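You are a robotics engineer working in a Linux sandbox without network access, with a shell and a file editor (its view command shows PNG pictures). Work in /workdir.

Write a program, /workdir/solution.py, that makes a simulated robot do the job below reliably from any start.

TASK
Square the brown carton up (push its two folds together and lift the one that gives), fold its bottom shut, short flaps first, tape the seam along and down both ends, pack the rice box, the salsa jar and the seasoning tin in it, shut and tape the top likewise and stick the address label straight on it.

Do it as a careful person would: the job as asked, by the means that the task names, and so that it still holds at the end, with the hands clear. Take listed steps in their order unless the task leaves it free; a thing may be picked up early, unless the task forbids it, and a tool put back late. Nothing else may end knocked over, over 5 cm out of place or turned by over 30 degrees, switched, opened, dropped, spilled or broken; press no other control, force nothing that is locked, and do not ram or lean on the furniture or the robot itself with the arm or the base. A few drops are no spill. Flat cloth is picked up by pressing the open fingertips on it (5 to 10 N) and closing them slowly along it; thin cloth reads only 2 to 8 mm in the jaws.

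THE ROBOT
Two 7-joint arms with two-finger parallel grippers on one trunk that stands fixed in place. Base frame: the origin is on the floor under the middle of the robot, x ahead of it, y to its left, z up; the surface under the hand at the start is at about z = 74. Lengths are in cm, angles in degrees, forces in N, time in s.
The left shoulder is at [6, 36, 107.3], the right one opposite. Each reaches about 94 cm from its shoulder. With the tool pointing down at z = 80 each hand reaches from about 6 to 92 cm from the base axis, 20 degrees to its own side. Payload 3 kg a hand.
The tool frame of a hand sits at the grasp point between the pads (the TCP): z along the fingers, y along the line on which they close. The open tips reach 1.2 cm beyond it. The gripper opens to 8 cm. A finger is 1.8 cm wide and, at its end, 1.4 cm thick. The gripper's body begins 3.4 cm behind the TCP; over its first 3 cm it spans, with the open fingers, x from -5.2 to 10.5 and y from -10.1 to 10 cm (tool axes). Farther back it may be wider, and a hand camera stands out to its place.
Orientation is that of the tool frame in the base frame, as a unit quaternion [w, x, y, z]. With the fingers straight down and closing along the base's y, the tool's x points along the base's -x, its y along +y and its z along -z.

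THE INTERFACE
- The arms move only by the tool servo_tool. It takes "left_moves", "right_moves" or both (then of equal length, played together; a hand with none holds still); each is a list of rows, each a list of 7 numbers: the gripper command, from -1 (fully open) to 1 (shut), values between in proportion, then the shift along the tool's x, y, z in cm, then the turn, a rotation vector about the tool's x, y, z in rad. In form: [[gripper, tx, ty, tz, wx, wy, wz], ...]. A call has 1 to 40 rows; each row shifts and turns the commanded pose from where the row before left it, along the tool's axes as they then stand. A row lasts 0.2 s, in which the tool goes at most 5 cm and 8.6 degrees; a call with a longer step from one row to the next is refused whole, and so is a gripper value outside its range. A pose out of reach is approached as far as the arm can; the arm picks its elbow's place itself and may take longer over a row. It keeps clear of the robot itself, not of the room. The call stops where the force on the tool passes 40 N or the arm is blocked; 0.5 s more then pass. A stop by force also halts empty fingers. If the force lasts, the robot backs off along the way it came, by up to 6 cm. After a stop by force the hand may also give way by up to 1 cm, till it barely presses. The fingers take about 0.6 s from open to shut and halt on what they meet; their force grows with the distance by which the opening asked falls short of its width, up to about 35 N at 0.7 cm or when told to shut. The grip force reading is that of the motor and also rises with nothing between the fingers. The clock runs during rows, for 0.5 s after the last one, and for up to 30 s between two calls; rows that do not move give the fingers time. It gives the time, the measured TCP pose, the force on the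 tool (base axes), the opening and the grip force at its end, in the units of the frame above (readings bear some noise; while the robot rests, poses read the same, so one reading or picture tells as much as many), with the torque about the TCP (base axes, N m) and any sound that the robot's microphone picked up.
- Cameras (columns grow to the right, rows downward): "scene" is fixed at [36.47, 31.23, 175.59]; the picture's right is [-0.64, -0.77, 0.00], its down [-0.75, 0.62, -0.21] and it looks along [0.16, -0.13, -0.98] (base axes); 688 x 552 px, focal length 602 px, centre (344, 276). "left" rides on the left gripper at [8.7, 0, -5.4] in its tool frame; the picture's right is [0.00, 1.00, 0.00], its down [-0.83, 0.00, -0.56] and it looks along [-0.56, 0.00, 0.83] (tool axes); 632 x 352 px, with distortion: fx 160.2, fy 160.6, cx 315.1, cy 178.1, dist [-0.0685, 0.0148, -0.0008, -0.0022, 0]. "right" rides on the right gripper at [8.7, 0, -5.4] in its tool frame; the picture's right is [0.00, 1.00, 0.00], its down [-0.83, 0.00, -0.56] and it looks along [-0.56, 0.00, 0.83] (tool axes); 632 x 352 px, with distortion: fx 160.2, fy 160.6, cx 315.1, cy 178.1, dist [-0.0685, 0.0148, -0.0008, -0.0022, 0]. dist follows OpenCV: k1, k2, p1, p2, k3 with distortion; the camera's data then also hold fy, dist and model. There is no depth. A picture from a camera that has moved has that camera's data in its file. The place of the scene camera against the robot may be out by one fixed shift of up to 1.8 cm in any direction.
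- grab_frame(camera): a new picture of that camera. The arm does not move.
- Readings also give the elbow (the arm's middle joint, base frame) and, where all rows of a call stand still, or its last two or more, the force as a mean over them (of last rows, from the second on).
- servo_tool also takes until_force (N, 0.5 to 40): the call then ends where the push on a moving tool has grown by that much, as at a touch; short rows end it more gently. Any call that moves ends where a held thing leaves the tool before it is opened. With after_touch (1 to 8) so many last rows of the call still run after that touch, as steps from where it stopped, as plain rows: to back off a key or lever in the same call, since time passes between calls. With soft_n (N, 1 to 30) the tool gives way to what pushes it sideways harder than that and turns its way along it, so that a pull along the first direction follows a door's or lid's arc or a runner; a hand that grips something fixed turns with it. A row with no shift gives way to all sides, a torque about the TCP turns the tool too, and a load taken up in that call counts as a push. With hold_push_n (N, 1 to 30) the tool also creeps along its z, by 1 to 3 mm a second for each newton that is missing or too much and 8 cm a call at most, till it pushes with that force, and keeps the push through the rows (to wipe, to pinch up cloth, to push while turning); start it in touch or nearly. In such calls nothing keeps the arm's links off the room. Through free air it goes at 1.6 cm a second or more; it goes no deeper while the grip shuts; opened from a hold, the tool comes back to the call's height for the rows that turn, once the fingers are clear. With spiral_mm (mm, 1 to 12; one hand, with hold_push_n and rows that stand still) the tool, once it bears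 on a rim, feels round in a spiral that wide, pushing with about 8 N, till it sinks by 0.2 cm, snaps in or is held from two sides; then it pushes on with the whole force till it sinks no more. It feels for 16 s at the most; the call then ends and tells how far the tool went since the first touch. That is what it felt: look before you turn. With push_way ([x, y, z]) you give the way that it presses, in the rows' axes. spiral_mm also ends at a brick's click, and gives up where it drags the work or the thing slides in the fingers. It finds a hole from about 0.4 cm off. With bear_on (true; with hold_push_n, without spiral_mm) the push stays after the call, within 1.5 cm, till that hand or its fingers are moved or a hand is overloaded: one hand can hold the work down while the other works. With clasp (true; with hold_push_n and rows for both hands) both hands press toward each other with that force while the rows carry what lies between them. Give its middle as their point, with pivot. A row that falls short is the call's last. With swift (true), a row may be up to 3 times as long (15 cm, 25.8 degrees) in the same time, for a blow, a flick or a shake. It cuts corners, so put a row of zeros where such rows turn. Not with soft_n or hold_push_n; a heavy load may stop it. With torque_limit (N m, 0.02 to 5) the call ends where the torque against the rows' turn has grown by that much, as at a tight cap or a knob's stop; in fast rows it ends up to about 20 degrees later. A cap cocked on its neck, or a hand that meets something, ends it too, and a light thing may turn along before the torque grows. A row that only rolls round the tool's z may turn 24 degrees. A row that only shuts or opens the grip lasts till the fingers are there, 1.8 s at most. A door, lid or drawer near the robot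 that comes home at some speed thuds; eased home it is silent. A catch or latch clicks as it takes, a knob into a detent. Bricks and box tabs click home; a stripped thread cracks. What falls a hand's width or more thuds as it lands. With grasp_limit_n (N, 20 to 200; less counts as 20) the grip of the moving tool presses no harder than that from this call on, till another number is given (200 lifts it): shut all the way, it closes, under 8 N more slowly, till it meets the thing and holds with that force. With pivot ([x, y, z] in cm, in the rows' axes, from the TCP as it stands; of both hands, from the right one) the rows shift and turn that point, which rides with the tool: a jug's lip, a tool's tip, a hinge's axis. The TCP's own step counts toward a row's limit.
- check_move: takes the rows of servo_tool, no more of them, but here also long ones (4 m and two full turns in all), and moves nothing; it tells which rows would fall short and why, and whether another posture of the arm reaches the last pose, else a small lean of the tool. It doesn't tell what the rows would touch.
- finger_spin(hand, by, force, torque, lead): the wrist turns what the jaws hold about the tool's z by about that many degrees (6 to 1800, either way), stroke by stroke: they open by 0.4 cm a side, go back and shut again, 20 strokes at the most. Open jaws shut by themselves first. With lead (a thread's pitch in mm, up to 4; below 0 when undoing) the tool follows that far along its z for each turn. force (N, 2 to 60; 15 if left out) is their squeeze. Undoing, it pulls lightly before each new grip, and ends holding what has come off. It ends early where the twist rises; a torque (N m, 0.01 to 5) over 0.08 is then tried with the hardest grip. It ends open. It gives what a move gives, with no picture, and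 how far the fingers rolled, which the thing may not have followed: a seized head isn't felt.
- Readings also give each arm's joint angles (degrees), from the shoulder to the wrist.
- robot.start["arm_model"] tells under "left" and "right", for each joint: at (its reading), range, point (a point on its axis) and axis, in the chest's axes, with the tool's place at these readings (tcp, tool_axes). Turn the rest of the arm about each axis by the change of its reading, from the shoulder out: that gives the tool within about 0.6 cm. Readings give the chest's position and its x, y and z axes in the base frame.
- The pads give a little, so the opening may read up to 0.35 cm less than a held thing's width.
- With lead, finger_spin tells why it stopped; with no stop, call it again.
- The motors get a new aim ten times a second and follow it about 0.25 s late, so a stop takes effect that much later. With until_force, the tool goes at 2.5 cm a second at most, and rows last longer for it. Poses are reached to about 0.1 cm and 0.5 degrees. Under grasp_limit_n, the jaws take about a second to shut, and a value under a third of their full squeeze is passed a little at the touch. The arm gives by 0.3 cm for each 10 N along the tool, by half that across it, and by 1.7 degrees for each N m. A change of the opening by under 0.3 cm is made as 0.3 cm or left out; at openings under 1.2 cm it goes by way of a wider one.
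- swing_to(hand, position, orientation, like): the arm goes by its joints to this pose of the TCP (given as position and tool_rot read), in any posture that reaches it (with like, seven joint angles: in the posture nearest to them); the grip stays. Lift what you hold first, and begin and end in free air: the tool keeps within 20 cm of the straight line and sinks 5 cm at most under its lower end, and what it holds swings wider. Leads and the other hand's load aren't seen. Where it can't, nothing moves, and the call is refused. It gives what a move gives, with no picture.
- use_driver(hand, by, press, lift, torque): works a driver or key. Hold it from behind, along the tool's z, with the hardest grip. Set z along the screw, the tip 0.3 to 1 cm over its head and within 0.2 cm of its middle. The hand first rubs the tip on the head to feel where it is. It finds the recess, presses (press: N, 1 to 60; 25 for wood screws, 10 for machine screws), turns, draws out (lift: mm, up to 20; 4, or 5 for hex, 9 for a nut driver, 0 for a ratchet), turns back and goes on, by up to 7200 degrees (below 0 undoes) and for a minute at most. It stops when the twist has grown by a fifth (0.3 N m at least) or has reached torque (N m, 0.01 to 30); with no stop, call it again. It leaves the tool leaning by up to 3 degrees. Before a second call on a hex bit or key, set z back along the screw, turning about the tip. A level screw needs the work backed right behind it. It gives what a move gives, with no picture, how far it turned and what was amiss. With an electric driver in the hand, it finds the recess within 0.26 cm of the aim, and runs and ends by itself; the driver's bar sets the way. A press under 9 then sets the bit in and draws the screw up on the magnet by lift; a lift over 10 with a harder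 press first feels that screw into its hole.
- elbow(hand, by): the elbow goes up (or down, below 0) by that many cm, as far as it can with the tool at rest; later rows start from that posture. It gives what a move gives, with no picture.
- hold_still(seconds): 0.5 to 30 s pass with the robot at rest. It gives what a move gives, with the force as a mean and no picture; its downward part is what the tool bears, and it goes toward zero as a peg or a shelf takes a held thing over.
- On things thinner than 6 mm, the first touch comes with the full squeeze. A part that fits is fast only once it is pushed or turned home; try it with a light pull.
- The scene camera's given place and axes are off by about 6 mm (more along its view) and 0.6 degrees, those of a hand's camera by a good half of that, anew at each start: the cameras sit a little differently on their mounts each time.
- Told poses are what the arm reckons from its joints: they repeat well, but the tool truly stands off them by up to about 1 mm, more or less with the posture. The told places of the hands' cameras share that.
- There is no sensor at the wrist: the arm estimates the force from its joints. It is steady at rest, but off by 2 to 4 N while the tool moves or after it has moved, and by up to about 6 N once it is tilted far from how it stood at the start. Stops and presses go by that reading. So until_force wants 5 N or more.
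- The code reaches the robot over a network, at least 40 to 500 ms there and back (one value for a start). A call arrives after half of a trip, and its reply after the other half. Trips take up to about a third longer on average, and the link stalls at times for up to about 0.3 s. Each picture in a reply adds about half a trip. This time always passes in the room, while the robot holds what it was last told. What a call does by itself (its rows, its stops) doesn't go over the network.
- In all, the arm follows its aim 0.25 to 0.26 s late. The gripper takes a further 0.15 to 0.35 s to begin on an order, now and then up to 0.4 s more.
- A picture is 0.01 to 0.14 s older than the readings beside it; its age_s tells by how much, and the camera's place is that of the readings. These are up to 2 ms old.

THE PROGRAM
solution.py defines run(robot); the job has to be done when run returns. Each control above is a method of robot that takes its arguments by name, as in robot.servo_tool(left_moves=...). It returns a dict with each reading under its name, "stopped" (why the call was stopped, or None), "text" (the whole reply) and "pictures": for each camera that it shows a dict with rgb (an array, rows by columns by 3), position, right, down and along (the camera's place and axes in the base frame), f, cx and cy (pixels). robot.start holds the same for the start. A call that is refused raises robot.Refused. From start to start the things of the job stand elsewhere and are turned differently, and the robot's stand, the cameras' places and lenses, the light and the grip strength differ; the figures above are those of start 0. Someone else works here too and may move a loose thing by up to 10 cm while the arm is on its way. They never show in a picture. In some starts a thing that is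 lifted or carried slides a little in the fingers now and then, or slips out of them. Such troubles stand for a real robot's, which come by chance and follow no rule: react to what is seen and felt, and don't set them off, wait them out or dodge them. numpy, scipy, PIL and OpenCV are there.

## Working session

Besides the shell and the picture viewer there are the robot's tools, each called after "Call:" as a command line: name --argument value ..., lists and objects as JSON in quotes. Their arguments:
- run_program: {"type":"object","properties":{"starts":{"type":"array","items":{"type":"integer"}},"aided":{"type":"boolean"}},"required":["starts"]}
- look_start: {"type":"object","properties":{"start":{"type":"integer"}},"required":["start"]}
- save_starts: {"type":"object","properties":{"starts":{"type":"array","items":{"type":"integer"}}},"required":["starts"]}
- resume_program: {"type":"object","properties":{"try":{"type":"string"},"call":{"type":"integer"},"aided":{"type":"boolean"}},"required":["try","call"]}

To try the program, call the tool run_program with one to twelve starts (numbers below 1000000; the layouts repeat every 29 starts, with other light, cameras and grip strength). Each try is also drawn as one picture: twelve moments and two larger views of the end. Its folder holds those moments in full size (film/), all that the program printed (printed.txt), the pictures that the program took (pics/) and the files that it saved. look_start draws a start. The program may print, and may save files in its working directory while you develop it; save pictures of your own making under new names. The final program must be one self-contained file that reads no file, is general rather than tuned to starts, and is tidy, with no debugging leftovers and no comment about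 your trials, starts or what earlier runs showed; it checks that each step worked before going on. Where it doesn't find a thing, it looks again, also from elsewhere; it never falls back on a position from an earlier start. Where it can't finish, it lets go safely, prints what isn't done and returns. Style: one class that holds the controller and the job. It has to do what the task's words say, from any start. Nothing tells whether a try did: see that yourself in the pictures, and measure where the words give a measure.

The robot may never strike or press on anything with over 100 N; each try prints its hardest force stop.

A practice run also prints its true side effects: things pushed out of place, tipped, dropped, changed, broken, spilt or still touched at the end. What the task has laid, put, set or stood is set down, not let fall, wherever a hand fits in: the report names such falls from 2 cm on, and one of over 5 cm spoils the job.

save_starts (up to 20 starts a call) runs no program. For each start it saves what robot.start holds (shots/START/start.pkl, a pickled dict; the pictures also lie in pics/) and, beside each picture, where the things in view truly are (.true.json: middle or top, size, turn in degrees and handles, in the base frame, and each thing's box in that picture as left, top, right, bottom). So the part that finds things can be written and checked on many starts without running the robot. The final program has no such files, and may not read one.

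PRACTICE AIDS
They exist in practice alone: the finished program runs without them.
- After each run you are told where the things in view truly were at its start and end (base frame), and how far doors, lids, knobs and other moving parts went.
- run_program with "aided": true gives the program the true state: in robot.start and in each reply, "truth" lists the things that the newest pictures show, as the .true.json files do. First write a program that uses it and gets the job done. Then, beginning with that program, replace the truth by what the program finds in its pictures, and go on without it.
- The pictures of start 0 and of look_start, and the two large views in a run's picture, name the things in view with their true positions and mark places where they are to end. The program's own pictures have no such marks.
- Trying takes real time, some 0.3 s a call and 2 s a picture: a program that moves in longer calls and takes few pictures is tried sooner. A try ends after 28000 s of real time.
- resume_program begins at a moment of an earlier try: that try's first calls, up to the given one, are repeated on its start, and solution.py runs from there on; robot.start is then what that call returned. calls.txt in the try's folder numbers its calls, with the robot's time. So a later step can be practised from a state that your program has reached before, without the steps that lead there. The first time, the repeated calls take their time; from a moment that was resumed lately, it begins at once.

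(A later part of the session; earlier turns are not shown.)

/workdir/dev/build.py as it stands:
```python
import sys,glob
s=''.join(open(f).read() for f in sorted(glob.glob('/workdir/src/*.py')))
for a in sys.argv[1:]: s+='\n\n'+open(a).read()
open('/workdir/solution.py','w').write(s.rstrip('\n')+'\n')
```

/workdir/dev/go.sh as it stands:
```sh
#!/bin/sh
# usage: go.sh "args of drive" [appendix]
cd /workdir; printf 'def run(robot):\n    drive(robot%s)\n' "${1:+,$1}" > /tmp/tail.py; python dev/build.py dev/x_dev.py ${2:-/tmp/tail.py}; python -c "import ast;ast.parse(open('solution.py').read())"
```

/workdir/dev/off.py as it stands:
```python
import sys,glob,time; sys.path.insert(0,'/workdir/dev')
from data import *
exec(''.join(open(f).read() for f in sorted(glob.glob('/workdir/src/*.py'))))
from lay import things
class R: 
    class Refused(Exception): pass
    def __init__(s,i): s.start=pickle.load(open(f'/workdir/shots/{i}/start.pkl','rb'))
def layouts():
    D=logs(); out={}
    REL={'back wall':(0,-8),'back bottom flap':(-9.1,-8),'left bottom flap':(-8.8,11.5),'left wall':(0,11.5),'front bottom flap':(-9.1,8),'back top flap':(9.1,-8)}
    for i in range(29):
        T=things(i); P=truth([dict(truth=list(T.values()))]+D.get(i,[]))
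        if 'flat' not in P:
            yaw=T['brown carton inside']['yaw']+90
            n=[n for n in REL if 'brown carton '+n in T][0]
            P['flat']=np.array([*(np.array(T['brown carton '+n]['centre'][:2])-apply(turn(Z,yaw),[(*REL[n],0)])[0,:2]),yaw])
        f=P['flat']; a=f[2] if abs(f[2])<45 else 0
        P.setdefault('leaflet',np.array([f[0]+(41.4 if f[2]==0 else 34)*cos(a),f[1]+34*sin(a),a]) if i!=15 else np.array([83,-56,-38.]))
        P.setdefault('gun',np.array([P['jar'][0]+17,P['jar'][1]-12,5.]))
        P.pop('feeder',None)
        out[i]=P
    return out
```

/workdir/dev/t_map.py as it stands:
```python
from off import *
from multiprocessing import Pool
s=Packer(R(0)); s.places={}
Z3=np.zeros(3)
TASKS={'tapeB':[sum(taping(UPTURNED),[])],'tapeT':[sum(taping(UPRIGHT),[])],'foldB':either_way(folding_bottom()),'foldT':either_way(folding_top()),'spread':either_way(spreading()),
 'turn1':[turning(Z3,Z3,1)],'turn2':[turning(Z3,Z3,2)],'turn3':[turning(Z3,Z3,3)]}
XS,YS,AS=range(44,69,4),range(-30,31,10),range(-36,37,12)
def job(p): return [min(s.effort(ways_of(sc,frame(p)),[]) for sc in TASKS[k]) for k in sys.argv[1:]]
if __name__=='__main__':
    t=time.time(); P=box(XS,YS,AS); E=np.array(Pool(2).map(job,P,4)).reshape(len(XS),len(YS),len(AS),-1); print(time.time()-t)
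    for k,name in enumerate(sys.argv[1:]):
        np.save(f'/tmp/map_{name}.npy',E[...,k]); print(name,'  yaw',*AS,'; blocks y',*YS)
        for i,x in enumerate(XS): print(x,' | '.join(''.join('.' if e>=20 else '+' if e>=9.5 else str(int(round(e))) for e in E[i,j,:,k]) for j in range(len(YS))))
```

```bash
sleep 330; tail -n +6 /tmp/plan.txt | sed 's/ ([0-9],)//g; s/\[ /[/g' | cut -c1-330; pgrep -f t_plan | wc -l
```

```text
1 [50 20 80] [48 24 6] (0, 0, 0) (2 3 1 1 0 0) 29s | l | ->[50 62 131] | rice l | [56 14 6] (1 0 0 0 2 0 0) 6s | [56 14 6] (1 0 2) | [54 14 6] (0 0 0 0 2 0 0 1) 7s | [54 12 12] (1 0 0 0 2 0 0 0) 8s | rice l | jar l | tin l
2 [68 11 10] [68 11 10] (5 2 0 0) | [60 10 6] (3 0 0 0 0 0 1) 3s | [60 10 6] (2 0 0) | [60 14 0] (3 0 0 1 2 0 1 1) 6s | [60 14 0] (2 0 0 1 2 0 1 1) 6s | rice l | jar r | tin l
4 [57 12 80] [58 8 0] (0, 0, 0.5) (2 3 0 4 0 0) 31s | r | ->[42 -36 -104] | jar r | [56 14 6] (1 0 0 0 2 0 0) 5s | [56 14 6] (1 0 2) | [56 8 6] (2 0 0 0 1 0 1 1) 7s | [52 14 12] (1 0 0 1 1 0 0 1) 6s | rice l | jar r | tin l
5 [56 11  0] [56 11 0] (1 3 0 0) | l | ->[48 48 177] | rice l | [56 14 6] (1 0 0 0 2 0 0) 5s | [56 14 6] (1 0 2) | [56 12 6] (1 0 0 0 1 0 1 0) 6s | [56 12 6] (0 0 0 0 1 0 1 0) 5s | rice l | jar r | tin l1.4
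6 [61 16 79] [56 10 12] (0, 0, 0.5) (2 0 3 2 0 0) 24s | r | ->[48 -34 97] | jar r | [56 14 6] (1 0 0 0 2 0 0) 4s | [56 14 6] (1 0 2) | [56 10 6] (1 0 0 0 1 0 1 1) 5s | [56 10 6] (1 0 0 1 1 0 1 1) 5s | rice l | jar r | tin l
7 [66 11  0] [66 11 0] (2 0 0 0) | [60 10 6] (3 0 0 0 0 0 1) 4s | [60 10 6] (2 0 0) | [60 14 0] (3 0 0 1 2 0 1 1) 6s | [60 14 0] (2 0 0 1 2 0 1 1) 6s | rice l | jar r | tin l
8 [42 12  0] [42 14 12] (0, 0, 0) (1 1 0 0 0 3) 16s | [56 12 6] (2 0 0 0 1 0 0) 6s | [56 12 6] (1 0 1) | [52 14 12] (1 0 0 0 1 0 0 1) 7s | [50 16 12] (1 0 0 1 1 0 0 1) 7s | rice l | jar r | tin l
10 [43 20 -7] [43 20 -7] (0 4 5 0) | r | ->[38 -22 -113] | jar r | [50 18 12] (1 0 0 1 2 0 0) 12s | [50 18 12] (0 0 2) | [50 18 12] (0 0 0 0 2 0 0 1) 5s | [50 16 12] (1 0 0 1 1 0 0 1) 6s | rice l | jar r | tin l
11 [52 11  0] [52 11 0] (1 0 0 0) | [56 14 6] (1 0 0 0 2 0 0) 9s | [56 14 6] (1 0 2) | [56 12 6] (1 0 0 0 1 0 1 1) 7s | [56 12 6] (0 0 0 1 1 0 1 1) 8s | rice l | jar r | tin l
12 [64 24 96] [56 18 6] (0, 7, 0) (2 3 0 3 0 0) 16s | r | ->[48 -28 -58] | jar r | [56 14 6] (1 0 0 0 2 0 0) 7s | [56 14 6] (1 0 2) | [56 12 6] (1 0 0 0 1 0 1 0) 6s | [56 12 6] (0 0 0 0 1 0 1 0) 5s | rice l | jar r | tin l
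13 [61 16 13] [61 16 13] (2 5 0 0) | l | ->[48 58 -101] | tin l | [56 14 6] (1 0 0 0 2 0 0) 5s | [56 14 6] (1 0 2) | [56 12 6] (1 0 0 0 1 0 1 1) 6s | [56 12 6] (0 0 0 1 1 0 1 1) 5s | rice l | jar r | tin l
16 [50 13 19] [50 13 19] (0 10 0 0) | r | ->[38 -34 -68] | jar r | l | ->[68 56 87] | rice l | [56 14 6] (1 0 0 0 2 0 0) 10s | [56 14 6] (1 0 2) | [56 12 6] (1 0 0 0 1 0 1 0) 6s | [56 12 6] (0 0 0 0 1 0 1 0) 5s | rice l | jar r | tin l
17 [49 20 10] [49 20 10] (0 5 0 0) | l | ->[42 60 166] | tin l | [50 20 12] (1 0 0 0 4 0 0) 10s | [50 20 12] (0 0 4) | [50 18 12] (0 0 0 0 2 0 0 1) 6s | [50 18 12] (0 0 0 1 2 0 0 1) 8s | rice l | jar r | tin l
18 [64 18 77] [58 10 0] (0, 0, 0) (3 3 0 3 0 0) 21s | r | ->[52 -36 13] | jar r | [58 12 6] (1 0 0 0 1 0 1) 4s | [58 12 6] (1 0 1) | [58 6 6] (2 0 0 1 1 0 1 1) 5s | [58 6 6] (1 0 0 1 1 0 1 1) 5s | rice l | jar r | tin l
19 [61  8 26] [61 8 26] (9 3 0 0) | r | ->[56 -38 -83] | jar r | [56 14 6] (1 0 0 0 2 0 0) 5s | [56 14 6] (1 0 2) | [56 10 6] (1 0 0 0 1 0 1 0) 4s | [56 10 6] (1 0 0 0 1 0 1 0) 5s | rice l | jar r | tin l
20 [60  14 -20] [60 14 -20] (12 4 4 0) | l0.7 | ->[54 60 177] | rice l0.7 | [56 14 6] (1 0 0 1 2 0 0) 7s | [56 14 6] (1 0 2) | [56 12 6] (1 0 0 0 1 0 1 0) 7s | [56 12 6] (0 0 0 0 1 0 1 0) 5s | rice l | jar r | tin l
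21 [51 26 19] [51 26 19] (0 4 0 0) | l | ->[48 62 57] | rice l | [50 22 12] (1 0 0 0 3 0 0) 8s | [50 22 12] (1 0 3) | [50 16 12] (1 3 0 0 1 0 0 0) 7s | r | ->[44 -26 -120] | jar r | [50 16 12] (1 0 0 0 1 0 0 0) 6s | rice l | jar r | tin l
22 [56 11  0] [56 11 0] (1 0 0 0) | [56 14 6] (1 0 0 0 2 0 0) 5s | [56 14 6] (1 0 2) | [56 12 6] (1 0 0 0 1 0 1 0) 6s | [56 12 6] (0 0 0 0 1 0 1 0) 5s | rice l | jar r | tin l
23 [60 12 -3] [60 12 -3] (0 9 0 0) | r | ->[52 -32 -101] | jar r | l | ->[68 52 45] | rice l | l | ->[52 52 -75] | tin l | [56 14 6] (1 0 0 0 2 0 0) 3s | [56 14 6] (1 0 2) | [56 12 6] (1 0 0 0 1 0 1 0) 4s | [56 12 6] (1 0 0 0 1 0 1 0) 4s | rice l | jar r | tin l
24 [43 15 -6] [43 15 -6] (1 6 1 0) | r | ->[38 -28 -84] | jar r | l1.4 | ->[68 50 17] | tin l1.4 | [50 18 12] (1 0 0 0 2 0 0) 12s | [50 18 12] (0 0 2) | [50 16 12] (1 0 0 0 1 0 0 1) 6s | [50 16 12] (1 0 0 1 1 0 0 1) 7s | rice l1.4 | jar r | tin l
25 [56 11  0] [56 11 0] (1 0 0 0) | [56 14 6] (1 0 0 0 2 0 0) 4s | [56 14 6] (1 0 2) | [56 12 6] (1 0 0 0 1 0 1 0) 5s | [56 12 6] (0 0 0 0 1 0 1 0) 5s | rice l | jar r | tin l
26 [61 17 -6] [62 14 12] (90, -7, 0) (3 2 1 2 0 0) 10s | [56 12 6] (1 3 0 0 1 0 0) 5s | r | ->[48 -36 30] | jar r | [56 12 6] (1 0 1) | [58 8 6] (1 0 0 1 0 0 1 1) 5s | [58 8 6] (1 0 0 1 0 0 1 1) 5s | rice l | jar r | tin l
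27 [71  19 -27] [62 16 0] (90, 7, 0) (2 3 2 0 0 0) 11s | r | ->[56 -26 -30] | jar r | [60 10 6] (3 0 0 0 0 0 1) 4s | [60 10 6] (2 0 0) | [60 8 6] (2 0 0 1 0 0 1 0) 4s | [60 8 6] (2 0 0 0 0 0 1 0) 4s | rice l | jar r | tin l
28 [52 16  0] [52 16 0] (1 0 0 0) | [56 14 6] (1 0 0 0 2 0 0) 9s | [56 14 6] (1 0 2) | [56 12 6] (1 0 0 0 1 0 1 1) 6s | [56 12 6] (0 0 0 1 1 0 1 1) 7s | rice l | jar r | tin l0.7
0
```

```bash
cd /workdir; cp -r src /tmp/src_089; dev/go.sh ""
```

```text
(no output)
```

Call:
run_program --starts '[70,72,73,79,80,81,83,84,85,86,1023,1039]' --aided true

```text
start 70: the program ran to its end; ended at 1103 s after 528 calls; force stops 2, the hardest at 40 N; side effects: none; picture: runs/093_start70/film.png
truly, at the start (base frame, cm): rice box middle [62.1, 49.7, 77.6], turned -79.0 degrees; brown carton inside top [56.7, 18.3, 82.3], turned 6.0 degrees; salsa jar middle [44.8, -1.5, 77.5], turned -58.0 degrees; seasoning tin middle [46.1, 49.0, 77.7], turned 99.0 degrees; address label middle [75.8, 44.9, 81.5], turned -81.0 degrees; brown carton left bottom flap middle [53.6, 13.7, 74.8], turned to 0.0 degrees (shut 90.0, open 0.0); brown carton front bottom flap middle [57.1, 13.7, 74.2], turned to 0.0 degrees (shut 90.0, open 0.0); red tape gun middle [68.3, -14.5, 76.9], turned 6.0 degrees; brown carton back bottom flap middle [73.0, 15.4, 75.1], turned to 0.0 degrees (shut 90.0, open 0.0); brown carton left wall middle [52.7, 22.4, 74.8], turned to 2.0 degrees (shut 90.0, open 0.0); brown carton left top flap middle [51.8, 31.1, 74.8], turned to 0.0 degrees (shut 90.0, open 0.0); brown carton back wall middle [72.1, 24.5, 75.1], turned to 178.0 degrees (shut 90.0, open 0.0); brown carton front top flap middle [55.2, 31.9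, 74.2], turned to 0.0 degrees (shut 90.0, open 0.0)
truly, at the end (base frame, cm): brown carton middle [54.9, 16.7, 79.2], turned 14.0 degrees; address label middle [56.8, 13.0, 84.5], turned -76.0 degrees; brown carton front top flap middle [56.0, 12.7, 84.3], turned to 90.1 degrees (shut 90.0, open 0.0); brown carton back top flap middle [58.6, 4.9, 84.3], turned to 89.9 degrees (shut 90.0, open 0.0); brown carton left top flap middle [49.9, 7.0, 83.9], turned to 89.8 degrees (shut 90.0, open 0.0); brown carton right top flap middle [64.7, 10.6, 83.9], turned to 89.8 degrees (shut 90.0, open 0.0); brown carton back wall middle [59.6, 1.0, 79.2], turned to 92.3 degrees (shut 90.0, open 0.0); brown carton left wall middle [46.0, 5.9, 79.2], turned to 87.7 degrees (shut 90.0, open 0.0); red tape gun middle [68.5, -14.3, 76.9], turned 5.0 degrees
truly, parts that move: brown carton left bottom flap turns from 90 (shut) to 0 (open) degrees: 0 at the start, -0.2 to 162.1 on the way, 89.7 at the end; brown carton front bottom flap turns from 90 (shut) to 0 (open) degrees: 0 at the start, 0 to 90.3 on the way, 90 at the end; brown carton back bottom flap turns from 90 (shut) to 0 (open) degrees: 0 at the start, 0 to 90.3 on the way, 90 at the end; brown carton left wall turns from 90 (shut) to 0 (open) degrees: 2 at the start, 2 to 135 on the way, 87.7 at the end; brown carton left top flap turns from 90 (shut) to 0 (open) degrees: 0 at the start, -83.3 to 93.5 on the way, 89.8 at the end; brown carton back wall turns from 90 (shut) to 0 (open) degrees: 178 at the start, 45 to 178 on the way, 92.3 at the end; brown carton front top flap turns from 90 (shut) to 0 (open) degrees: 0 at the start, -42.1 to 90.3 on the way, 90.1 at the end; brown carton back top flap turns from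 90 (shut) to 0 (open) degrees: 0 at the start, -41.9 to 90.3 on the way, 89.9 at the end
all done

start 72: the program ran to its end; ended at 997 s after 561 calls; force stops 0; side effects: none; picture: runs/093_start72/film.png
truly, at the start (base frame, cm): rice box middle [54.0, 36.1, 77.6], turned -1.0 degrees; brown carton inside top [41.0, 18.6, 82.3], turned -96.0 degrees; salsa jar middle [31.2, -13.9, 77.5], turned -68.0 degrees; seasoning tin middle [41.7, 38.9, 77.7], turned 170.0 degrees; address label middle [51.0, 50.2, 81.5], turned -72.0 degrees; brown carton back wall middle [43.8, 2.2, 75.1], turned to 178.0 degrees (shut 90.0, open 0.0); brown carton back bottom flap middle [34.7, 3.1, 75.1], turned to 0.0 degrees (shut 90.0, open 0.0); brown carton back top flap middle [52.9, 1.3, 75.1], turned to 0.0 degrees (shut 90.0, open 0.0); label feeder middle [53.5, 51.0, 77.7], turned -72.0 degrees; brown carton front bottom flap middle [36.3, 19.0, 74.2], turned to 0.0 degrees (shut 90.0, open 0.0); brown carton left bottom flap middle [37.0, 22.5, 74.8], turned to 0.0 degrees (shut 90.0, open 0.0); brown carton left wall middle [45.7, 21.6, 74.8], turned to 2.0 degrees (shut 90.0, open 0.0); brown carton front top flap middle [54.5, 17.2, 74.2], turned to 0.0 degrees (shut 90.0, open 0.0); brown carton left top flap middle [54.5, 20.7, 74.8], turned to 0.0 degrees (shut 90.0, open 0.0); leaflet middle [73.9, 15.1, 87.3], turned -91.0 degrees
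truly, at the end (base frame, cm): brown carton middle [43.9, 24.7, 79.2], turned 25.0 degrees; address label middle [46.7, 21.3, 84.5], turned -65.0 degrees; brown carton front top flap middle [45.6, 21.0, 84.3], turned to 90.1 degrees (shut 90.0, open 0.0); brown carton back top flap middle [49.6, 13.8, 84.3], turned to 89.8 degrees (shut 90.0, open 0.0); brown carton left top flap middle [40.6, 14.4, 83.9], turned to 89.8 degrees (shut 90.0, open 0.0); brown carton right top flap middle [54.6, 20.4, 83.9], turned to 89.8 degrees (shut 90.0, open 0.0); brown carton back wall middle [51.3, 10.1, 79.2], turned to 92.3 degrees (shut 90.0, open 0.0); brown carton left wall middle [37.0, 12.5, 79.2], turned to 87.7 degrees (shut 90.0, open 0.0); label feeder middle [53.5, 51.0, 77.7], turned -72.0 degrees; brown carton right wall middle [58.2, 22.3, 79.2], turned to 87.7 degrees (shut 90.0, open 0.0); red tape gun middle [53.3, -25.1, 76.9], turned -11.0 degrees; leaflet middle [74.0, 15.1, 87.3], turned -91.0 degrees
truly, parts that move: brown carton back wall turns from 90 (shut) to 0 (open) degrees: 178 at the start, 45 to 178 on the way, 92.3 at the end; brown carton back bottom flap turns from 90 (shut) to 0 (open) degrees: 0 at the start, 0 to 90.3 on the way, 90 at the end; brown carton back top flap turns from 90 (shut) to 0 (open) degrees: 0 at the start, -42.6 to 90.3 on the way, 89.8 at the end; brown carton front bottom flap turns from 90 (shut) to 0 (open) degrees: 0 at the start, 0 to 90.3 on the way, 90 at the end; brown carton left bottom flap turns from 90 (shut) to 0 (open) degrees: 0 at the start, 0 to 162.6 on the way, 89.7 at the end; brown carton left wall turns from 90 (shut) to 0 (open) degrees: 2 at the start, 2 to 135 on the way, 87.7 at the end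; brown carton front top flap turns from 90 (shut) to 0 (open) degrees: 0 at the start, -42.8 to 90.2 on the way, 90.1 at the end; brown carton left top flap turns from 90 (shut) to 0 (open) degrees: 0 at the start, -82.6 to 95.5 on the way, 89.8 at the end
all done
11@327:stopped in row 3 (left hand): the held thing left the tool;  | 11@340:notdone

start 73: the program ran to its end; ended at 1100 s after 616 calls; force stops 0; side effects: none; picture: runs/093_start73/film.png
truly, at the start (base frame, cm): rice box middle [83.7, 5.6, 77.6], turned -152.0 degrees; brown carton inside top [61.9, -20.1, 82.3], turned -116.0 degrees; salsa jar middle [34.0, -43.3, 77.5], turned -112.0 degrees; seasoning tin middle [84.8, -29.3, 77.7], turned -70.0 degrees; address label middle [89.6, -13.5, 81.5], turned -98.0 degrees; brown carton back bottom flap middle [50.7, -32.4, 75.1], turned to 0.0 degrees (shut 90.0, open 0.0); brown carton back wall middle [58.9, -36.4, 75.1], turned to 178.0 degrees (shut 90.0, open 0.0); brown carton back top flap middle [67.1, -40.5, 75.1], turned to 0.0 degrees (shut 90.0, open 0.0); brown carton front bottom flap middle [57.7, -18.1, 74.2], turned to 0.0 degrees (shut 90.0, open 0.0); brown carton left bottom flap middle [59.6, -15.1, 74.8], turned to 0.0 degrees (shut 90.0, open 0.0); brown carton left wall middle [67.5, -18.9, 74.8], turned to 2.0 degrees (shut 90.0, open 0.0); red tape gun middle [39.0, -63.6, 76.9], turned -12.0 degrees; brown carton front top flap middle [74.1, -26.1, 74.2], turned to 0.0 degrees (shut 90.0, open 0.0); brown carton left top flap middle [75.3, -22.8, 74.8], turned to 0.0 degrees (shut 90.0, open 0.0)
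truly, at the end (base frame, cm): brown carton middle [58.5, -15.9, 79.2], turned 13.0 degrees; address label middle [60.0, -19.9, 84.5], turned -77.0 degrees; brown carton back top flap middle [61.3, -27.9, 84.3], turned to 89.6 degrees (shut 90.0, open 0.0); brown carton left top flap middle [53.0, -25.6, 83.9], turned to 89.7 degrees (shut 90.0, open 0.0); brown carton back wall middle [62.2, -31.9, 79.2], turned to 90.2 degrees (shut 90.0, open 0.0); brown carton front top flap middle [59.4, -19.9, 84.3], turned to 90.0 degrees (shut 90.0, open 0.0); brown carton left wall middle [49.0, -26.6, 79.2], turned to 89.8 degrees (shut 90.0, open 0.0); brown carton right top flap middle [67.8, -22.2, 83.9], turned to 89.7 degrees (shut 90.0, open 0.0); red tape gun middle [39.2, -63.5, 76.9], turned -11.0 degrees; brown carton right wall middle [71.8, -21.3, 79.2], turned to 89.8 degrees (shut 90.0, open 0.0)
truly, parts that move: brown carton back bottom flap turns from 90 (shut) to 0 (open) degrees: 0 at the start, 0 to 90.3 on the way, 90 at the end; brown carton back wall turns from 90 (shut) to 0 (open) degrees: 178 at the start, 45 to 178 on the way, 90.2 at the end; brown carton back top flap turns from 90 (shut) to 0 (open) degrees: 0 at the start, -42 to 90.1 on the way, 89.6 at the end; brown carton front bottom flap turns from 90 (shut) to 0 (open) degrees: 0 at the start, 0 to 90.3 on the way, 90 at the end; brown carton left bottom flap turns from 90 (shut) to 0 (open) degrees: 0 at the start, 0 to 164.4 on the way, 89.7 at the end; brown carton left wall turns from 90 (shut) to 0 (open) degrees: 2 at the start, 2 to 135 on the way, 89.8 at the end; brown carton front top flap turns from 90 (shut) to 0 (open) degrees: 0 at the start, -41.2 to 90 on the way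, 90 at the end; brown carton left top flap turns from 90 (shut) to 0 (open) degrees: 0 at the start, -83.2 to 90 on the way, 89.7 at the end
all done

start 79: the program ran to its end; ended at 959 s after 521 calls; force stops 0; side effects: none; picture: runs/093_start79/film.png
truly, at the start (base frame, cm): rice box middle [50.8, 54.6, 77.6], turned 57.0 degrees; brown carton inside top [44.3, 31.9, 82.3], turned -71.0 degrees; salsa jar middle [39.3, -0.8, 77.5], turned -120.0 degrees; seasoning tin middle [36.3, 57.4, 77.7], turned 135.0 degrees; address label middle [61.7, 60.3, 81.5], turned -111.0 degrees; brown carton left bottom flap middle [39.1, 33.9, 74.8], turned to 0.0 degrees (shut 90.0, open 0.0); brown carton left wall middle [47.4, 36.7, 74.8], turned to 2.0 degrees (shut 90.0, open 0.0); brown carton front bottom flap middle [39.9, 30.4, 74.2], turned to 0.0 degrees (shut 90.0, open 0.0); brown carton right bottom flap middle [46.5, 12.1, 74.5], turned to -0.0 degrees (shut 90.0, open 0.0); brown carton right wall middle [54.8, 14.9, 74.5], turned to 2.0 degrees (shut 90.0, open 0.0); brown carton back bottom flap middle [45.0, 15.3, 75.1], turned to 0.0 degrees (shut 90.0, open 0.0); brown carton back wall middle [53.7, 18.2, 75.1], turned to 178.0 degrees (shut 90.0, open 0.0); brown carton left top flap middle [55.7, 39.5, 74.8], turned to 0.0 degrees (shut 90.0, open 0.0); red tape gun middle [61.4, -14.0, 76.9], turned -2.0 degrees; brown carton right top flap middle [63.1, 17.7, 74.5], turned to -0.0 degrees (shut 90.0, open 0.0); leaflet middle [78.7, 17.2, 87.3], turned -76.0 degrees
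truly, at the end (base frame, cm): brown carton middle [47.1, 23.0, 79.2], turned 16.0 degrees; address label middle [48.9, 18.9, 84.5], turned -73.0 degrees; brown carton front top flap middle [48.2, 19.1, 84.3], turned to 90.1 degrees (shut 90.0, open 0.0); brown carton back top flap middle [51.1, 11.4, 84.3], turned to 89.9 degrees (shut 90.0, open 0.0); brown carton left top flap middle [42.3, 13.3, 83.9], turned to 89.8 degrees (shut 90.0, open 0.0); brown carton back wall middle [52.2, 7.5, 79.2], turned to 92.1 degrees (shut 90.0, open 0.0); brown carton right top flap middle [57.0, 17.2, 83.9], turned to 89.8 degrees (shut 90.0, open 0.0); red tape gun middle [61.2, -13.9, 76.9], turned -2.0 degrees; brown carton left wall middle [38.4, 12.0, 79.2], turned to 87.9 degrees (shut 90.0, open 0.0)
truly, parts that move: brown carton left bottom flap turns from 90 (shut) to 0 (open) degrees: 0 at the start, 0 to 161.3 on the way, 89.7 at the end; brown carton left wall turns from 90 (shut) to 0 (open) degrees: 2 at the start, 2 to 135 on the way, 87.9 at the end; brown carton front bottom flap turns from 90 (shut) to 0 (open) degrees: 0 at the start, 0 to 90.3 on the way, 90 at the end; brown carton right bottom flap turns from 90 (shut) to 0 (open) degrees: -0 at the start, -0 to 159.9 on the way, 89.7 at the end; brown carton right wall turns from 90 (shut) to 0 (open) degrees: 2 at the start, 2 to 135 on the way, 87.9 at the end; brown carton back bottom flap turns from 90 (shut) to 0 (open) degrees: 0 at the start, 0 to 90.3 on the way, 90 at the end; brown carton back wall turns from 90 (shut) to 0 (open) degrees: 178 at the start, 45 to 178 on the way, 92.1 at the end; brown carton left top flap turns from 90 (shut) to 0 (open) degrees: 0 at the start, -83 to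 91.6 on the way, 89.8 at the end
all done

start 80: the program ran to its end; ended at 1025 s after 639 calls; force stops 0; side effects: none; picture: runs/093_start80/film.png
truly, at the start (base frame, cm): rice box middle [45.4, 45.2, 77.6], turned 130.0 degrees; brown carton inside top [52.0, 19.0, 82.3], turned -90.0 degrees; salsa jar middle [46.0, -14.8, 77.5], turned -90.0 degrees; seasoning tin middle [64.6, 37.7, 77.7], turned -99.0 degrees; address label middle [67.0, 48.0, 81.5], turned -90.0 degrees; brown carton back bottom flap middle [47.4, 3.0, 75.1], turned to 0.0 degrees (shut 90.0, open 0.0); brown carton back wall middle [56.5, 3.0, 75.1], turned to 178.0 degrees (shut 90.0, open 0.0); brown carton left bottom flap middle [47.8, 22.5, 74.8], turned to 0.0 degrees (shut 90.0, open 0.0); brown carton front bottom flap middle [47.4, 19.0, 74.2], turned to 0.0 degrees (shut 90.0, open 0.0); brown carton left wall middle [56.5, 22.5, 74.8], turned to 2.0 degrees (shut 90.0, open 0.0); label feeder middle [69.6, 48.0, 77.7], turned -90.0 degrees; brown carton back top flap middle [65.6, 3.0, 75.1], turned to 0.0 degrees (shut 90.0, open 0.0); brown carton left top flap middle [65.2, 22.5, 74.8], turned to 0.0 degrees (shut 90.0, open 0.0)
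truly, at the end (base frame, cm): brown carton middle [53.7, 19.6, 79.2], turned 15.0 degrees; address label middle [54.9, 15.2, 84.5], turned -75.0 degrees; brown carton front top flap middle [54.8, 15.7, 84.3], turned to 90.0 degrees (shut 90.0, open 0.0); brown carton back top flap middle [56.5, 7.6, 84.3], turned to 89.8 degrees (shut 90.0, open 0.0); brown carton left top flap middle [48.3, 9.5, 83.9], turned to 89.7 degrees (shut 90.0, open 0.0); brown carton right top flap middle [62.9, 13.7, 83.9], turned to 89.7 degrees (shut 90.0, open 0.0); brown carton back wall middle [57.5, 3.7, 79.2], turned to 88.3 degrees (shut 90.0, open 0.0); red tape gun middle [60.3, -23.0, 76.9], turned 11.0 degrees; brown carton left wall middle [44.3, 8.6, 79.2], turned to 91.7 degrees (shut 90.0, open 0.0); brown carton right wall middle [66.9, 14.7, 79.2], turned to 91.7 degrees (shut 90.0, open 0.0); label feeder middle [69.6, 48.0, 77.7], turned -90.0 degrees
truly, parts that move: brown carton back bottom flap turns from 90 (shut) to 0 (open) degrees: 0 at the start, 0 to 90.3 on the way, 90 at the end; brown carton back wall turns from 90 (shut) to 0 (open) degrees: 178 at the start, 45 to 178 on the way, 88.3 at the end; brown carton left bottom flap turns from 90 (shut) to 0 (open) degrees: 0 at the start, 0 to 161.8 on the way, 89.7 at the end; brown carton front bottom flap turns from 90 (shut) to 0 (open) degrees: 0 at the start, 0 to 90.3 on the way, 90 at the end; brown carton left wall turns from 90 (shut) to 0 (open) degrees: 2 at the start, 2 to 135 on the way, 91.7 at the end; brown carton back top flap turns from 90 (shut) to 0 (open) degrees: 0 at the start, -43 to 90.1 on the way, 89.8 at the end; brown carton left top flap turns from 90 (shut) to 0 (open) degrees: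 0 at the start, -83.1 to 92.5 on the way, 89.7 at the end; brown carton front top flap turns from 90 (shut) to 0 (open) degrees: 0 at the start, -42.1 to 90.1 on the way, 90 at the end
all done
4@157:notdone | 4@169:stopped in row 5 (right hand): the held thing left the tool; | 4@181:notdone

start 81: the program ran to its end; ended at 1096 s after 560 calls; force stops 0; side effects: seasoning tin was let fall 2 cm into its place; picture: runs/093_start81/film.png
truly, at the start (base frame, cm): rice box middle [68.8, 39.2, 77.6], turned 45.0 degrees; brown carton inside top [56.3, 19.9, 82.3], turned -93.0 degrees; salsa jar middle [59.4, -12.9, 77.5], turned -101.0 degrees; seasoning tin middle [55.4, 38.4, 77.7], turned -75.0 degrees; address label middle [82.0, 38.7, 81.5], turned -78.0 degrees; brown carton back wall middle [59.8, 3.7, 75.1], turned to 178.0 degrees (shut 90.0, open 0.0); brown carton back bottom flap middle [50.7, 4.2, 75.1], turned to 0.0 degrees (shut 90.0, open 0.0); brown carton back top flap middle [68.9, 3.2, 75.1], turned to 0.0 degrees (shut 90.0, open 0.0); brown carton left bottom flap middle [52.2, 23.7, 74.8], turned to 0.0 degrees (shut 90.0, open 0.0); brown carton front bottom flap middle [51.6, 20.2, 74.2], turned to 0.0 degrees (shut 90.0, open 0.0); brown carton left wall middle [60.9, 23.2, 74.8], turned to 2.0 degrees (shut 90.0, open 0.0); red tape gun middle [67.5, -26.3, 76.9], turned 12.0 degrees; brown carton front top flap middle [69.8, 19.2, 74.2], turned to 0.0 degrees (shut 90.0, open 0.0); brown carton left top flap middle [69.6, 22.7, 74.8], turned to 0.0 degrees (shut 90.0, open 0.0)
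truly, at the end (base frame, cm): brown carton middle [56.9, 14.8, 79.2], turned 14.0 degrees; address label middle [59.0, 11.0, 84.5], turned -75.0 degrees; brown carton front top flap middle [57.9, 10.9, 84.3], turned to 90.0 degrees (shut 90.0, open 0.0); brown carton back top flap middle [60.6, 3.1, 84.3], turned to 89.6 degrees (shut 90.0, open 0.0); brown carton left top flap middle [51.8, 5.3, 83.9], turned to 89.7 degrees (shut 90.0, open 0.0); brown carton right top flap middle [66.7, 8.7, 83.9], turned to 89.7 degrees (shut 90.0, open 0.0); brown carton back wall middle [61.6, -0.9, 79.2], turned to 92.3 degrees (shut 90.0, open 0.0); brown carton left wall middle [47.9, 4.1, 79.2], turned to 87.7 degrees (shut 90.0, open 0.0); red tape gun middle [67.7, -26.4, 76.9], turned 13.0 degrees; brown carton right wall middle [70.6, 9.8, 79.2], turned to 87.7 degrees (shut 90.0, open 0.0)
truly, parts that move: brown carton back wall turns from 90 (shut) to 0 (open) degrees: 178 at the start, 45 to 178 on the way, 92.3 at the end; brown carton back bottom flap turns from 90 (shut) to 0 (open) degrees: 0 at the start, 0 to 90.3 on the way, 90 at the end; brown carton back top flap turns from 90 (shut) to 0 (open) degrees: 0 at the start, -42.1 to 90.1 on the way, 89.6 at the end; brown carton left bottom flap turns from 90 (shut) to 0 (open) degrees: 0 at the start, 0 to 161.9 on the way, 89.7 at the end; brown carton front bottom flap turns from 90 (shut) to 0 (open) degrees: 0 at the start, 0 to 90.3 on the way, 90 at the end; brown carton left wall turns from 90 (shut) to 0 (open) degrees: 2 at the start, 2 to 135 on the way, 87.7 at the end; brown carton front top flap turns from 90 (shut) to 0 (open) degrees: 0 at the start, -42.5 to 90.1 on the way, 90 at the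 end; brown carton left top flap turns from 90 (shut) to 0 (open) degrees: 0 at the start, -83.7 to 93.8 on the way, 89.7 at the end
all done
1@49:stopped in row 3 (left hand): the held thing left the tool;  | 1@60:notdone | 1@73:stopped in row 4 (left hand): the held thing left the tool;  | 1@85:notdone | 6@231:check the right hand fell short | 6@231:the right hand fell short

start 83: the program ran to its end; ended at 859 s after 504 calls; force stops 0; side effects: none; picture: runs/093_start83/film.png
truly, at the start (base frame, cm): brown carton middle [56.5, 19.0, 74.2], turned -90.0 degrees; rice box middle [44.1, 41.6, 77.6], turned 166.0 degrees; brown carton inside top [52.0, 19.0, 82.3], turned -90.0 degrees; salsa jar middle [46.0, -14.8, 77.5], turned -90.0 degrees; seasoning tin middle [44.0, 50.2, 77.7], turned 0.0 degrees; address label middle [67.0, 48.0, 81.5], turned -90.0 degrees; brown carton back wall middle [56.5, 3.0, 75.1], turned to 178.0 degrees (shut 90.0, open 0.0); brown carton right wall middle [56.5, -0.5, 74.5], turned to 2.0 degrees (shut 90.0, open 0.0); brown carton back bottom flap middle [47.4, 3.0, 75.1], turned to 0.0 degrees (shut 90.0, open 0.0); brown carton right bottom flap middle [47.8, -0.5, 74.5], turned to -0.0 degrees (shut 90.0, open 0.0); brown carton back top flap middle [65.6, 3.0, 75.1], turned to 0.0 degrees (shut 90.0, open 0.0); brown carton right top flap middle [65.2, -0.5, 74.5], turned to -0.0 degrees (shut 90.0, open 0.0); label feeder middle [69.6, 48.0, 77.7], turned -90.0 degrees; red tape gun middle [60.4, -23.1, 76.9], turned 10.0 degrees; brown carton front bottom flap middle [47.4, 19.0, 74.2], turned to 0.0 degrees (shut 90.0, open 0.0); brown carton front top flap middle [65.6, 19.0, 74.2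], turned to 0.0 degrees (shut 90.0, open 0.0)
truly, at the end (base frame, cm): brown carton middle [53.6, 19.1, 79.2], turned 15.0 degrees; address label middle [55.3, 15.2, 84.5], turned -75.0 degrees; brown carton front top flap middle [54.6, 15.2, 84.3], turned to 90.0 degrees (shut 90.0, open 0.0); brown carton back top flap middle [57.3, 7.4, 84.3], turned to 89.6 degrees (shut 90.0, open 0.0); brown carton left top flap middle [48.6, 9.5, 83.9], turned to 89.7 degrees (shut 90.0, open 0.0); brown carton right top flap middle [63.4, 13.1, 83.9], turned to 89.7 degrees (shut 90.0, open 0.0); brown carton back wall middle [58.3, 3.5, 79.2], turned to 92.3 degrees (shut 90.0, open 0.0); red tape gun middle [60.4, -23.0, 76.9], turned 10.0 degrees; brown carton left wall middle [44.7, 8.4, 79.2], turned to 87.7 degrees (shut 90.0, open 0.0); brown carton right wall middle [67.3, 14.2, 79.2], turned to 87.7 degrees (shut 90.0, open 0.0); label feeder middle [69.6, 48.0, 77.7], turned -90.0 degrees
truly, parts that move: brown carton back wall turns from 90 (shut) to 0 (open) degrees: 178 at the start, 45 to 178 on the way, 92.3 at the end; brown carton right wall turns from 90 (shut) to 0 (open) degrees: 2 at the start, 2 to 135 on the way, 87.7 at the end; brown carton back bottom flap turns from 90 (shut) to 0 (open) degrees: 0 at the start, 0 to 90.3 on the way, 90 at the end; brown carton right bottom flap turns from 90 (shut) to 0 (open) degrees: -0 at the start, -0 to 159.2 on the way, 89.7 at the end; brown carton back top flap turns from 90 (shut) to 0 (open) degrees: 0 at the start, -43 to 90 on the way, 89.6 at the end; brown carton right top flap turns from 90 (shut) to 0 (open) degrees: -0 at the start, -79 to 90.2 on the way, 89.7 at the end; brown carton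 front bottom flap turns from 90 (shut) to 0 (open) degrees: 0 at the start, 0 to 90.3 on the way, 90 at the end; brown carton front top flap turns from 90 (shut) to 0 (open) degrees: 0 at the start, -42.4 to 90 on the way, 90 at the end
all done

start 84: the program ran to its end; ended at 905 s after 523 calls; force stops 0; side effects: none; picture: runs/093_start84/film.png
truly, at the start (base frame, cm): rice box middle [48.1, 52.9, 77.6], turned -84.0 degrees; brown carton inside top [57.9, 25.5, 82.3], turned -96.0 degrees; salsa jar middle [39.7, -4.8, 77.5], turned 30.0 degrees; seasoning tin middle [42.4, 31.6, 77.7], turned -136.0 degrees; address label middle [59.8, 47.0, 81.5], turned -98.0 degrees; brown carton left bottom flap middle [54.1, 29.5, 74.8], turned to 0.0 degrees (shut 90.0, open 0.0); brown carton back bottom flap middle [51.5, 10.1, 75.1], turned to 0.0 degrees (shut 90.0, open 0.0); label feeder middle [62.4, 46.7, 77.7], turned -98.0 degrees; brown carton front bottom flap middle [53.3, 26.0, 74.2], turned to 0.0 degrees (shut 90.0, open 0.0); brown carton back wall middle [60.6, 9.1, 75.1], turned to 178.0 degrees (shut 90.0, open 0.0); brown carton left wall middle [62.8, 28.5, 74.8], turned to 2.0 degrees (shut 90.0, open 0.0)
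truly, at the end (base frame, cm): brown carton middle [46.2, 24.5, 79.2], turned 19.0 degrees; address label middle [47.9, 20.8, 84.5], turned -71.0 degrees; brown carton front top flap middle [47.5, 20.7, 84.3], turned to 90.1 degrees (shut 90.0, open 0.0); brown carton back top flap middle [50.7, 13.1, 84.3], turned to 89.9 degrees (shut 90.0, open 0.0); brown carton left top flap middle [41.9, 14.5, 83.9], turned to 89.8 degrees (shut 90.0, open 0.0); brown carton right top flap middle [56.4, 19.2, 83.9], turned to 89.8 degrees (shut 90.0, open 0.0); brown carton back wall middle [52.1, 9.2, 79.2], turned to 92.3 degrees (shut 90.0, open 0.0); brown carton left wall middle [38.1, 13.1, 79.2], turned to 87.7 degrees (shut 90.0, open 0.0); brown carton right wall middle [60.2, 20.6, 79.2], turned to 87.7 degrees (shut 90.0, open 0.0); label feeder middle [62.4, 46.7, 77.7], turned -98.0 degrees; red tape gun middle [64.6, -20.9, 76.9], turned 0.0 degrees
truly, parts that move: brown carton left bottom flap turns from 90 (shut) to 0 (open) degrees: 0 at the start, 0 to 162.1 on the way, 89.7 at the end; brown carton back bottom flap turns from 90 (shut) to 0 (open) degrees: 0 at the start, 0 to 90.3 on the way, 90 at the end; brown carton front bottom flap turns from 90 (shut) to 0 (open) degrees: 0 at the start, 0 to 90.3 on the way, 90 at the end; brown carton back wall turns from 90 (shut) to 0 (open) degrees: 178 at the start, 45 to 178 on the way, 92.3 at the end; brown carton left wall turns from 90 (shut) to 0 (open) degrees: 2 at the start, 2 to 135 on the way, 87.7 at the end; brown carton left top flap turns from 90 (shut) to 0 (open) degrees: 0 at the start, -82.4 to 94.3 on the way, 89.8 at the end; brown carton front top flap turns from 90 (shut) to 0 (open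) degrees: 0 at the start, -43.1 to 90.3 on the way, 90.1 at the end; brown carton back top flap turns from 90 (shut) to 0 (open) degrees: 0 at the start, -42.1 to 90.3 on the way, 89.9 at the end
all done

start 85: the program ran to its end; ended at 1023 s after 564 calls; force stops 0; side effects: none; picture: runs/093_start85/film.png
truly, at the start (base frame, cm): rice box middle [64.1, 55.9, 77.6], turned 50.0 degrees; brown carton inside top [70.5, 28.2, 82.3], turned -117.0 degrees; salsa jar middle [59.4, -3.1, 77.5], turned -30.0 degrees; seasoning tin middle [55.4, 49.3, 77.7], turned 81.0 degrees; address label middle [77.8, 50.7, 81.5], turned -125.0 degrees; brown carton back bottom flap middle [59.2, 16.1, 75.1], turned to 0.0 degrees (shut 90.0, open 0.0); brown carton back wall middle [67.3, 12.0, 75.1], turned to 178.0 degrees (shut 90.0, open 0.0)
truly, at the end (base frame, cm): brown carton middle [57.8, 15.1, 79.2], turned 10.0 degrees; address label middle [59.3, 10.8, 84.5], turned -79.0 degrees; brown carton front top flap middle [58.6, 11.1, 84.3], turned to 90.0 degrees (shut 90.0, open 0.0); brown carton back top flap middle [60.6, 3.1, 84.3], turned to 89.9 degrees (shut 90.0, open 0.0); brown carton left top flap middle [52.1, 5.9, 83.9], turned to 89.7 degrees (shut 90.0, open 0.0); brown carton right top flap middle [67.1, 8.3, 83.9], turned to 89.7 degrees (shut 90.0, open 0.0); brown carton back wall middle [61.4, -0.9, 79.2], turned to 92.3 degrees (shut 90.0, open 0.0); brown carton left wall middle [48.1, 5.0, 79.2], turned to 87.7 degrees (shut 90.0, open 0.0); brown carton right wall middle [71.1, 9.2, 79.2], turned to 87.7 degrees (shut 90.0, open 0.0)
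truly, parts that move: brown carton back bottom flap turns from 90 (shut) to 0 (open) degrees: 0 at the start, 0 to 90.3 on the way, 90 at the end; brown carton back wall turns from 90 (shut) to 0 (open) degrees: 178 at the start, 45 to 178 on the way, 92.3 at the end; brown carton front bottom flap turns from 90 (shut) to 0 (open) degrees: 0 at the start, 0 to 90.3 on the way, 90 at the end; brown carton left bottom flap turns from 90 (shut) to 0 (open) degrees: 0 at the start, 0 to 162.1 on the way, 89.7 at the end; brown carton left wall turns from 90 (shut) to 0 (open) degrees: 2 at the start, 2 to 135 on the way, 87.7 at the end; brown carton back top flap turns from 90 (shut) to 0 (open) degrees: 0 at the start, -42.7 to 90.2 on the way, 89.9 at the end; brown carton front top flap turns from 90 (shut) to 0 (open) degrees: 0 at the start, -42.8 to 90.2 on the way, 90 at the end; brown carton left top flap turns from 90 (shut) to 0 (open) degrees: 0 at the start, -84.1 to 94.9 on the way, 89.7 at the end
all done
6@206:check the right hand fell short | 6@206:the right hand fell short | 13@372:stopped (right hand): the held thing left the tool; the comm | 13@384:notdone

start 86: the program ran to its end; ended at 969 s after 498 calls; force stops 0; side effects: none; picture: runs/093_start86/film.png
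truly, at the start (base frame, cm): rice box middle [50.7, 58.5, 77.6], turned -49.0 degrees; brown carton inside top [47.0, 24.0, 82.3], turned -90.0 degrees; salsa jar middle [41.0, -9.8, 77.5], turned -90.0 degrees; seasoning tin middle [65.2, 42.9, 77.7], turned -22.0 degrees; address label middle [62.0, 53.0, 81.5], turned -90.0 degrees; brown carton back top flap middle [60.6, 8.0, 75.1], turned to 0.0 degrees (shut 90.0, open 0.0); brown carton back wall middle [51.5, 8.0, 75.1], turned to 178.0 degrees (shut 90.0, open 0.0); brown carton back bottom flap middle [42.4, 8.0, 75.1], turned to 0.0 degrees (shut 90.0, open 0.0); red tape gun middle [55.4, -18.1, 76.9], turned 10.0 degrees; brown carton front top flap middle [60.6, 24.0, 74.2], turned to 0.0 degrees (shut 90.0, open 0.0); brown carton left top flap middle [60.2, 27.5, 74.8], turned to 0.0 degrees (shut 90.0, open 0.0); brown carton left wall middle [51.5, 27.5, 74.8], turned to 2.0 degrees (shut 90.0, open 0.0); brown carton front bottom flap middle [42.4, 24.0, 74.2], turned to 0.0 degrees (shut 90.0, open 0.0); brown carton left bottom flap middle [42.8, 27.5, 74.8], turned to 0.0 degrees (shut 90.0, open 0.0); leaflet middle [92.9, 16.0, 87.3], turned -90.0 degrees
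truly, at the end (base frame, cm): brown carton middle [53.7, 19.1, 79.2], turned 13.0 degrees; address label middle [55.7, 15.1, 84.5], turned -75.0 degrees; brown carton front top flap middle [54.6, 15.1, 84.3], turned to 90.0 degrees (shut 90.0, open 0.0); brown carton back top flap middle [57.1, 7.2, 84.3], turned to 89.6 degrees (shut 90.0, open 0.0); brown carton left top flap middle [48.4, 9.5, 83.9], turned to 89.7 degrees (shut 90.0, open 0.0); brown carton right top flap middle [63.3, 12.8, 83.9], turned to 89.7 degrees (shut 90.0, open 0.0); brown carton back wall middle [58.1, 3.3, 79.2], turned to 92.2 degrees (shut 90.0, open 0.0); red tape gun middle [55.4, -18.0, 76.9], turned 10.0 degrees; brown carton left wall middle [44.5, 8.4, 79.2], turned to 87.8 degrees (shut 90.0, open 0.0); label feeder middle [64.6, 53.0, 77.7], turned -90.0 degrees
truly, parts that move: brown carton back top flap turns from 90 (shut) to 0 (open) degrees: 0 at the start, -42.5 to 90.1 on the way, 89.6 at the end; brown carton back wall turns from 90 (shut) to 0 (open) degrees: 178 at the start, 45 to 178 on the way, 92.2 at the end; brown carton back bottom flap turns from 90 (shut) to 0 (open) degrees: 0 at the start, 0 to 90.3 on the way, 90 at the end; brown carton front top flap turns from 90 (shut) to 0 (open) degrees: 0 at the start, -42.3 to 90 on the way, 90 at the end; brown carton left top flap turns from 90 (shut) to 0 (open) degrees: 0 at the start, -83 to 94.7 on the way, 89.7 at the end; brown carton left wall turns from 90 (shut) to 0 (open) degrees: 2 at the start, 2 to 135 on the way, 87.8 at the end; brown carton front bottom flap turns from 90 (shut) to 0 (open) degrees: 0 at the start, 0 to 90.3 on the way, 90 at the end; brown carton left bottom flap turns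 from 90 (shut) to 0 (open) degrees: 0 at the start, 0 to 162.8 on the way, 89.7 at the end
all done

start 1023: the program ran to its end; ended at 1064 s after 518 calls; force stops 0; side effects: none; picture: runs/093_start1023/film.png
truly, at the start (base frame, cm): brown carton middle [42.3, 20.3, 74.2], turned -90.0 degrees; rice box middle [41.4, 48.6, 77.6], turned 5.0 degrees; brown carton inside top [37.9, 20.3, 82.3], turned -90.0 degrees; salsa jar middle [33.6, -11.2, 77.5], turned -99.0 degrees; seasoning tin middle [45.8, 39.8, 77.7], turned -180.0 degrees; address label middle [56.9, 45.0, 81.5], turned -72.0 degrees; brown carton back top flap middle [51.6, 4.4, 75.1], turned to 0.0 degrees (shut 90.0, open 0.0); brown carton back wall middle [42.4, 4.3, 75.1], turned to 178.0 degrees (shut 90.0, open 0.0); red tape gun middle [52.3, -13.8, 76.9], turned 8.0 degrees; brown carton back bottom flap middle [33.3, 4.3, 75.1], turned to 0.0 degrees (shut 90.0, open 0.0); brown carton front top flap middle [51.4, 20.4, 74.2], turned to 0.0 degrees (shut 90.0, open 0.0); label feeder middle [59.4, 45.8, 77.7], turned -72.0 degrees; brown carton left top flap middle [51.0, 23.9, 74.8], turned to 0.0 degrees (shut 90.0, open 0.0); brown carton left wall middle [42.3, 23.8, 74.8], turned to 2.0 degrees (shut 90.0, open 0.0); brown carton front bottom flap middle [33.2, 20.2, 74.2], turned to 0.0 degrees (shut 90.0, open 0.0); leaflet middle [80.6, 9.5, 87.3], turned -88.0 degrees
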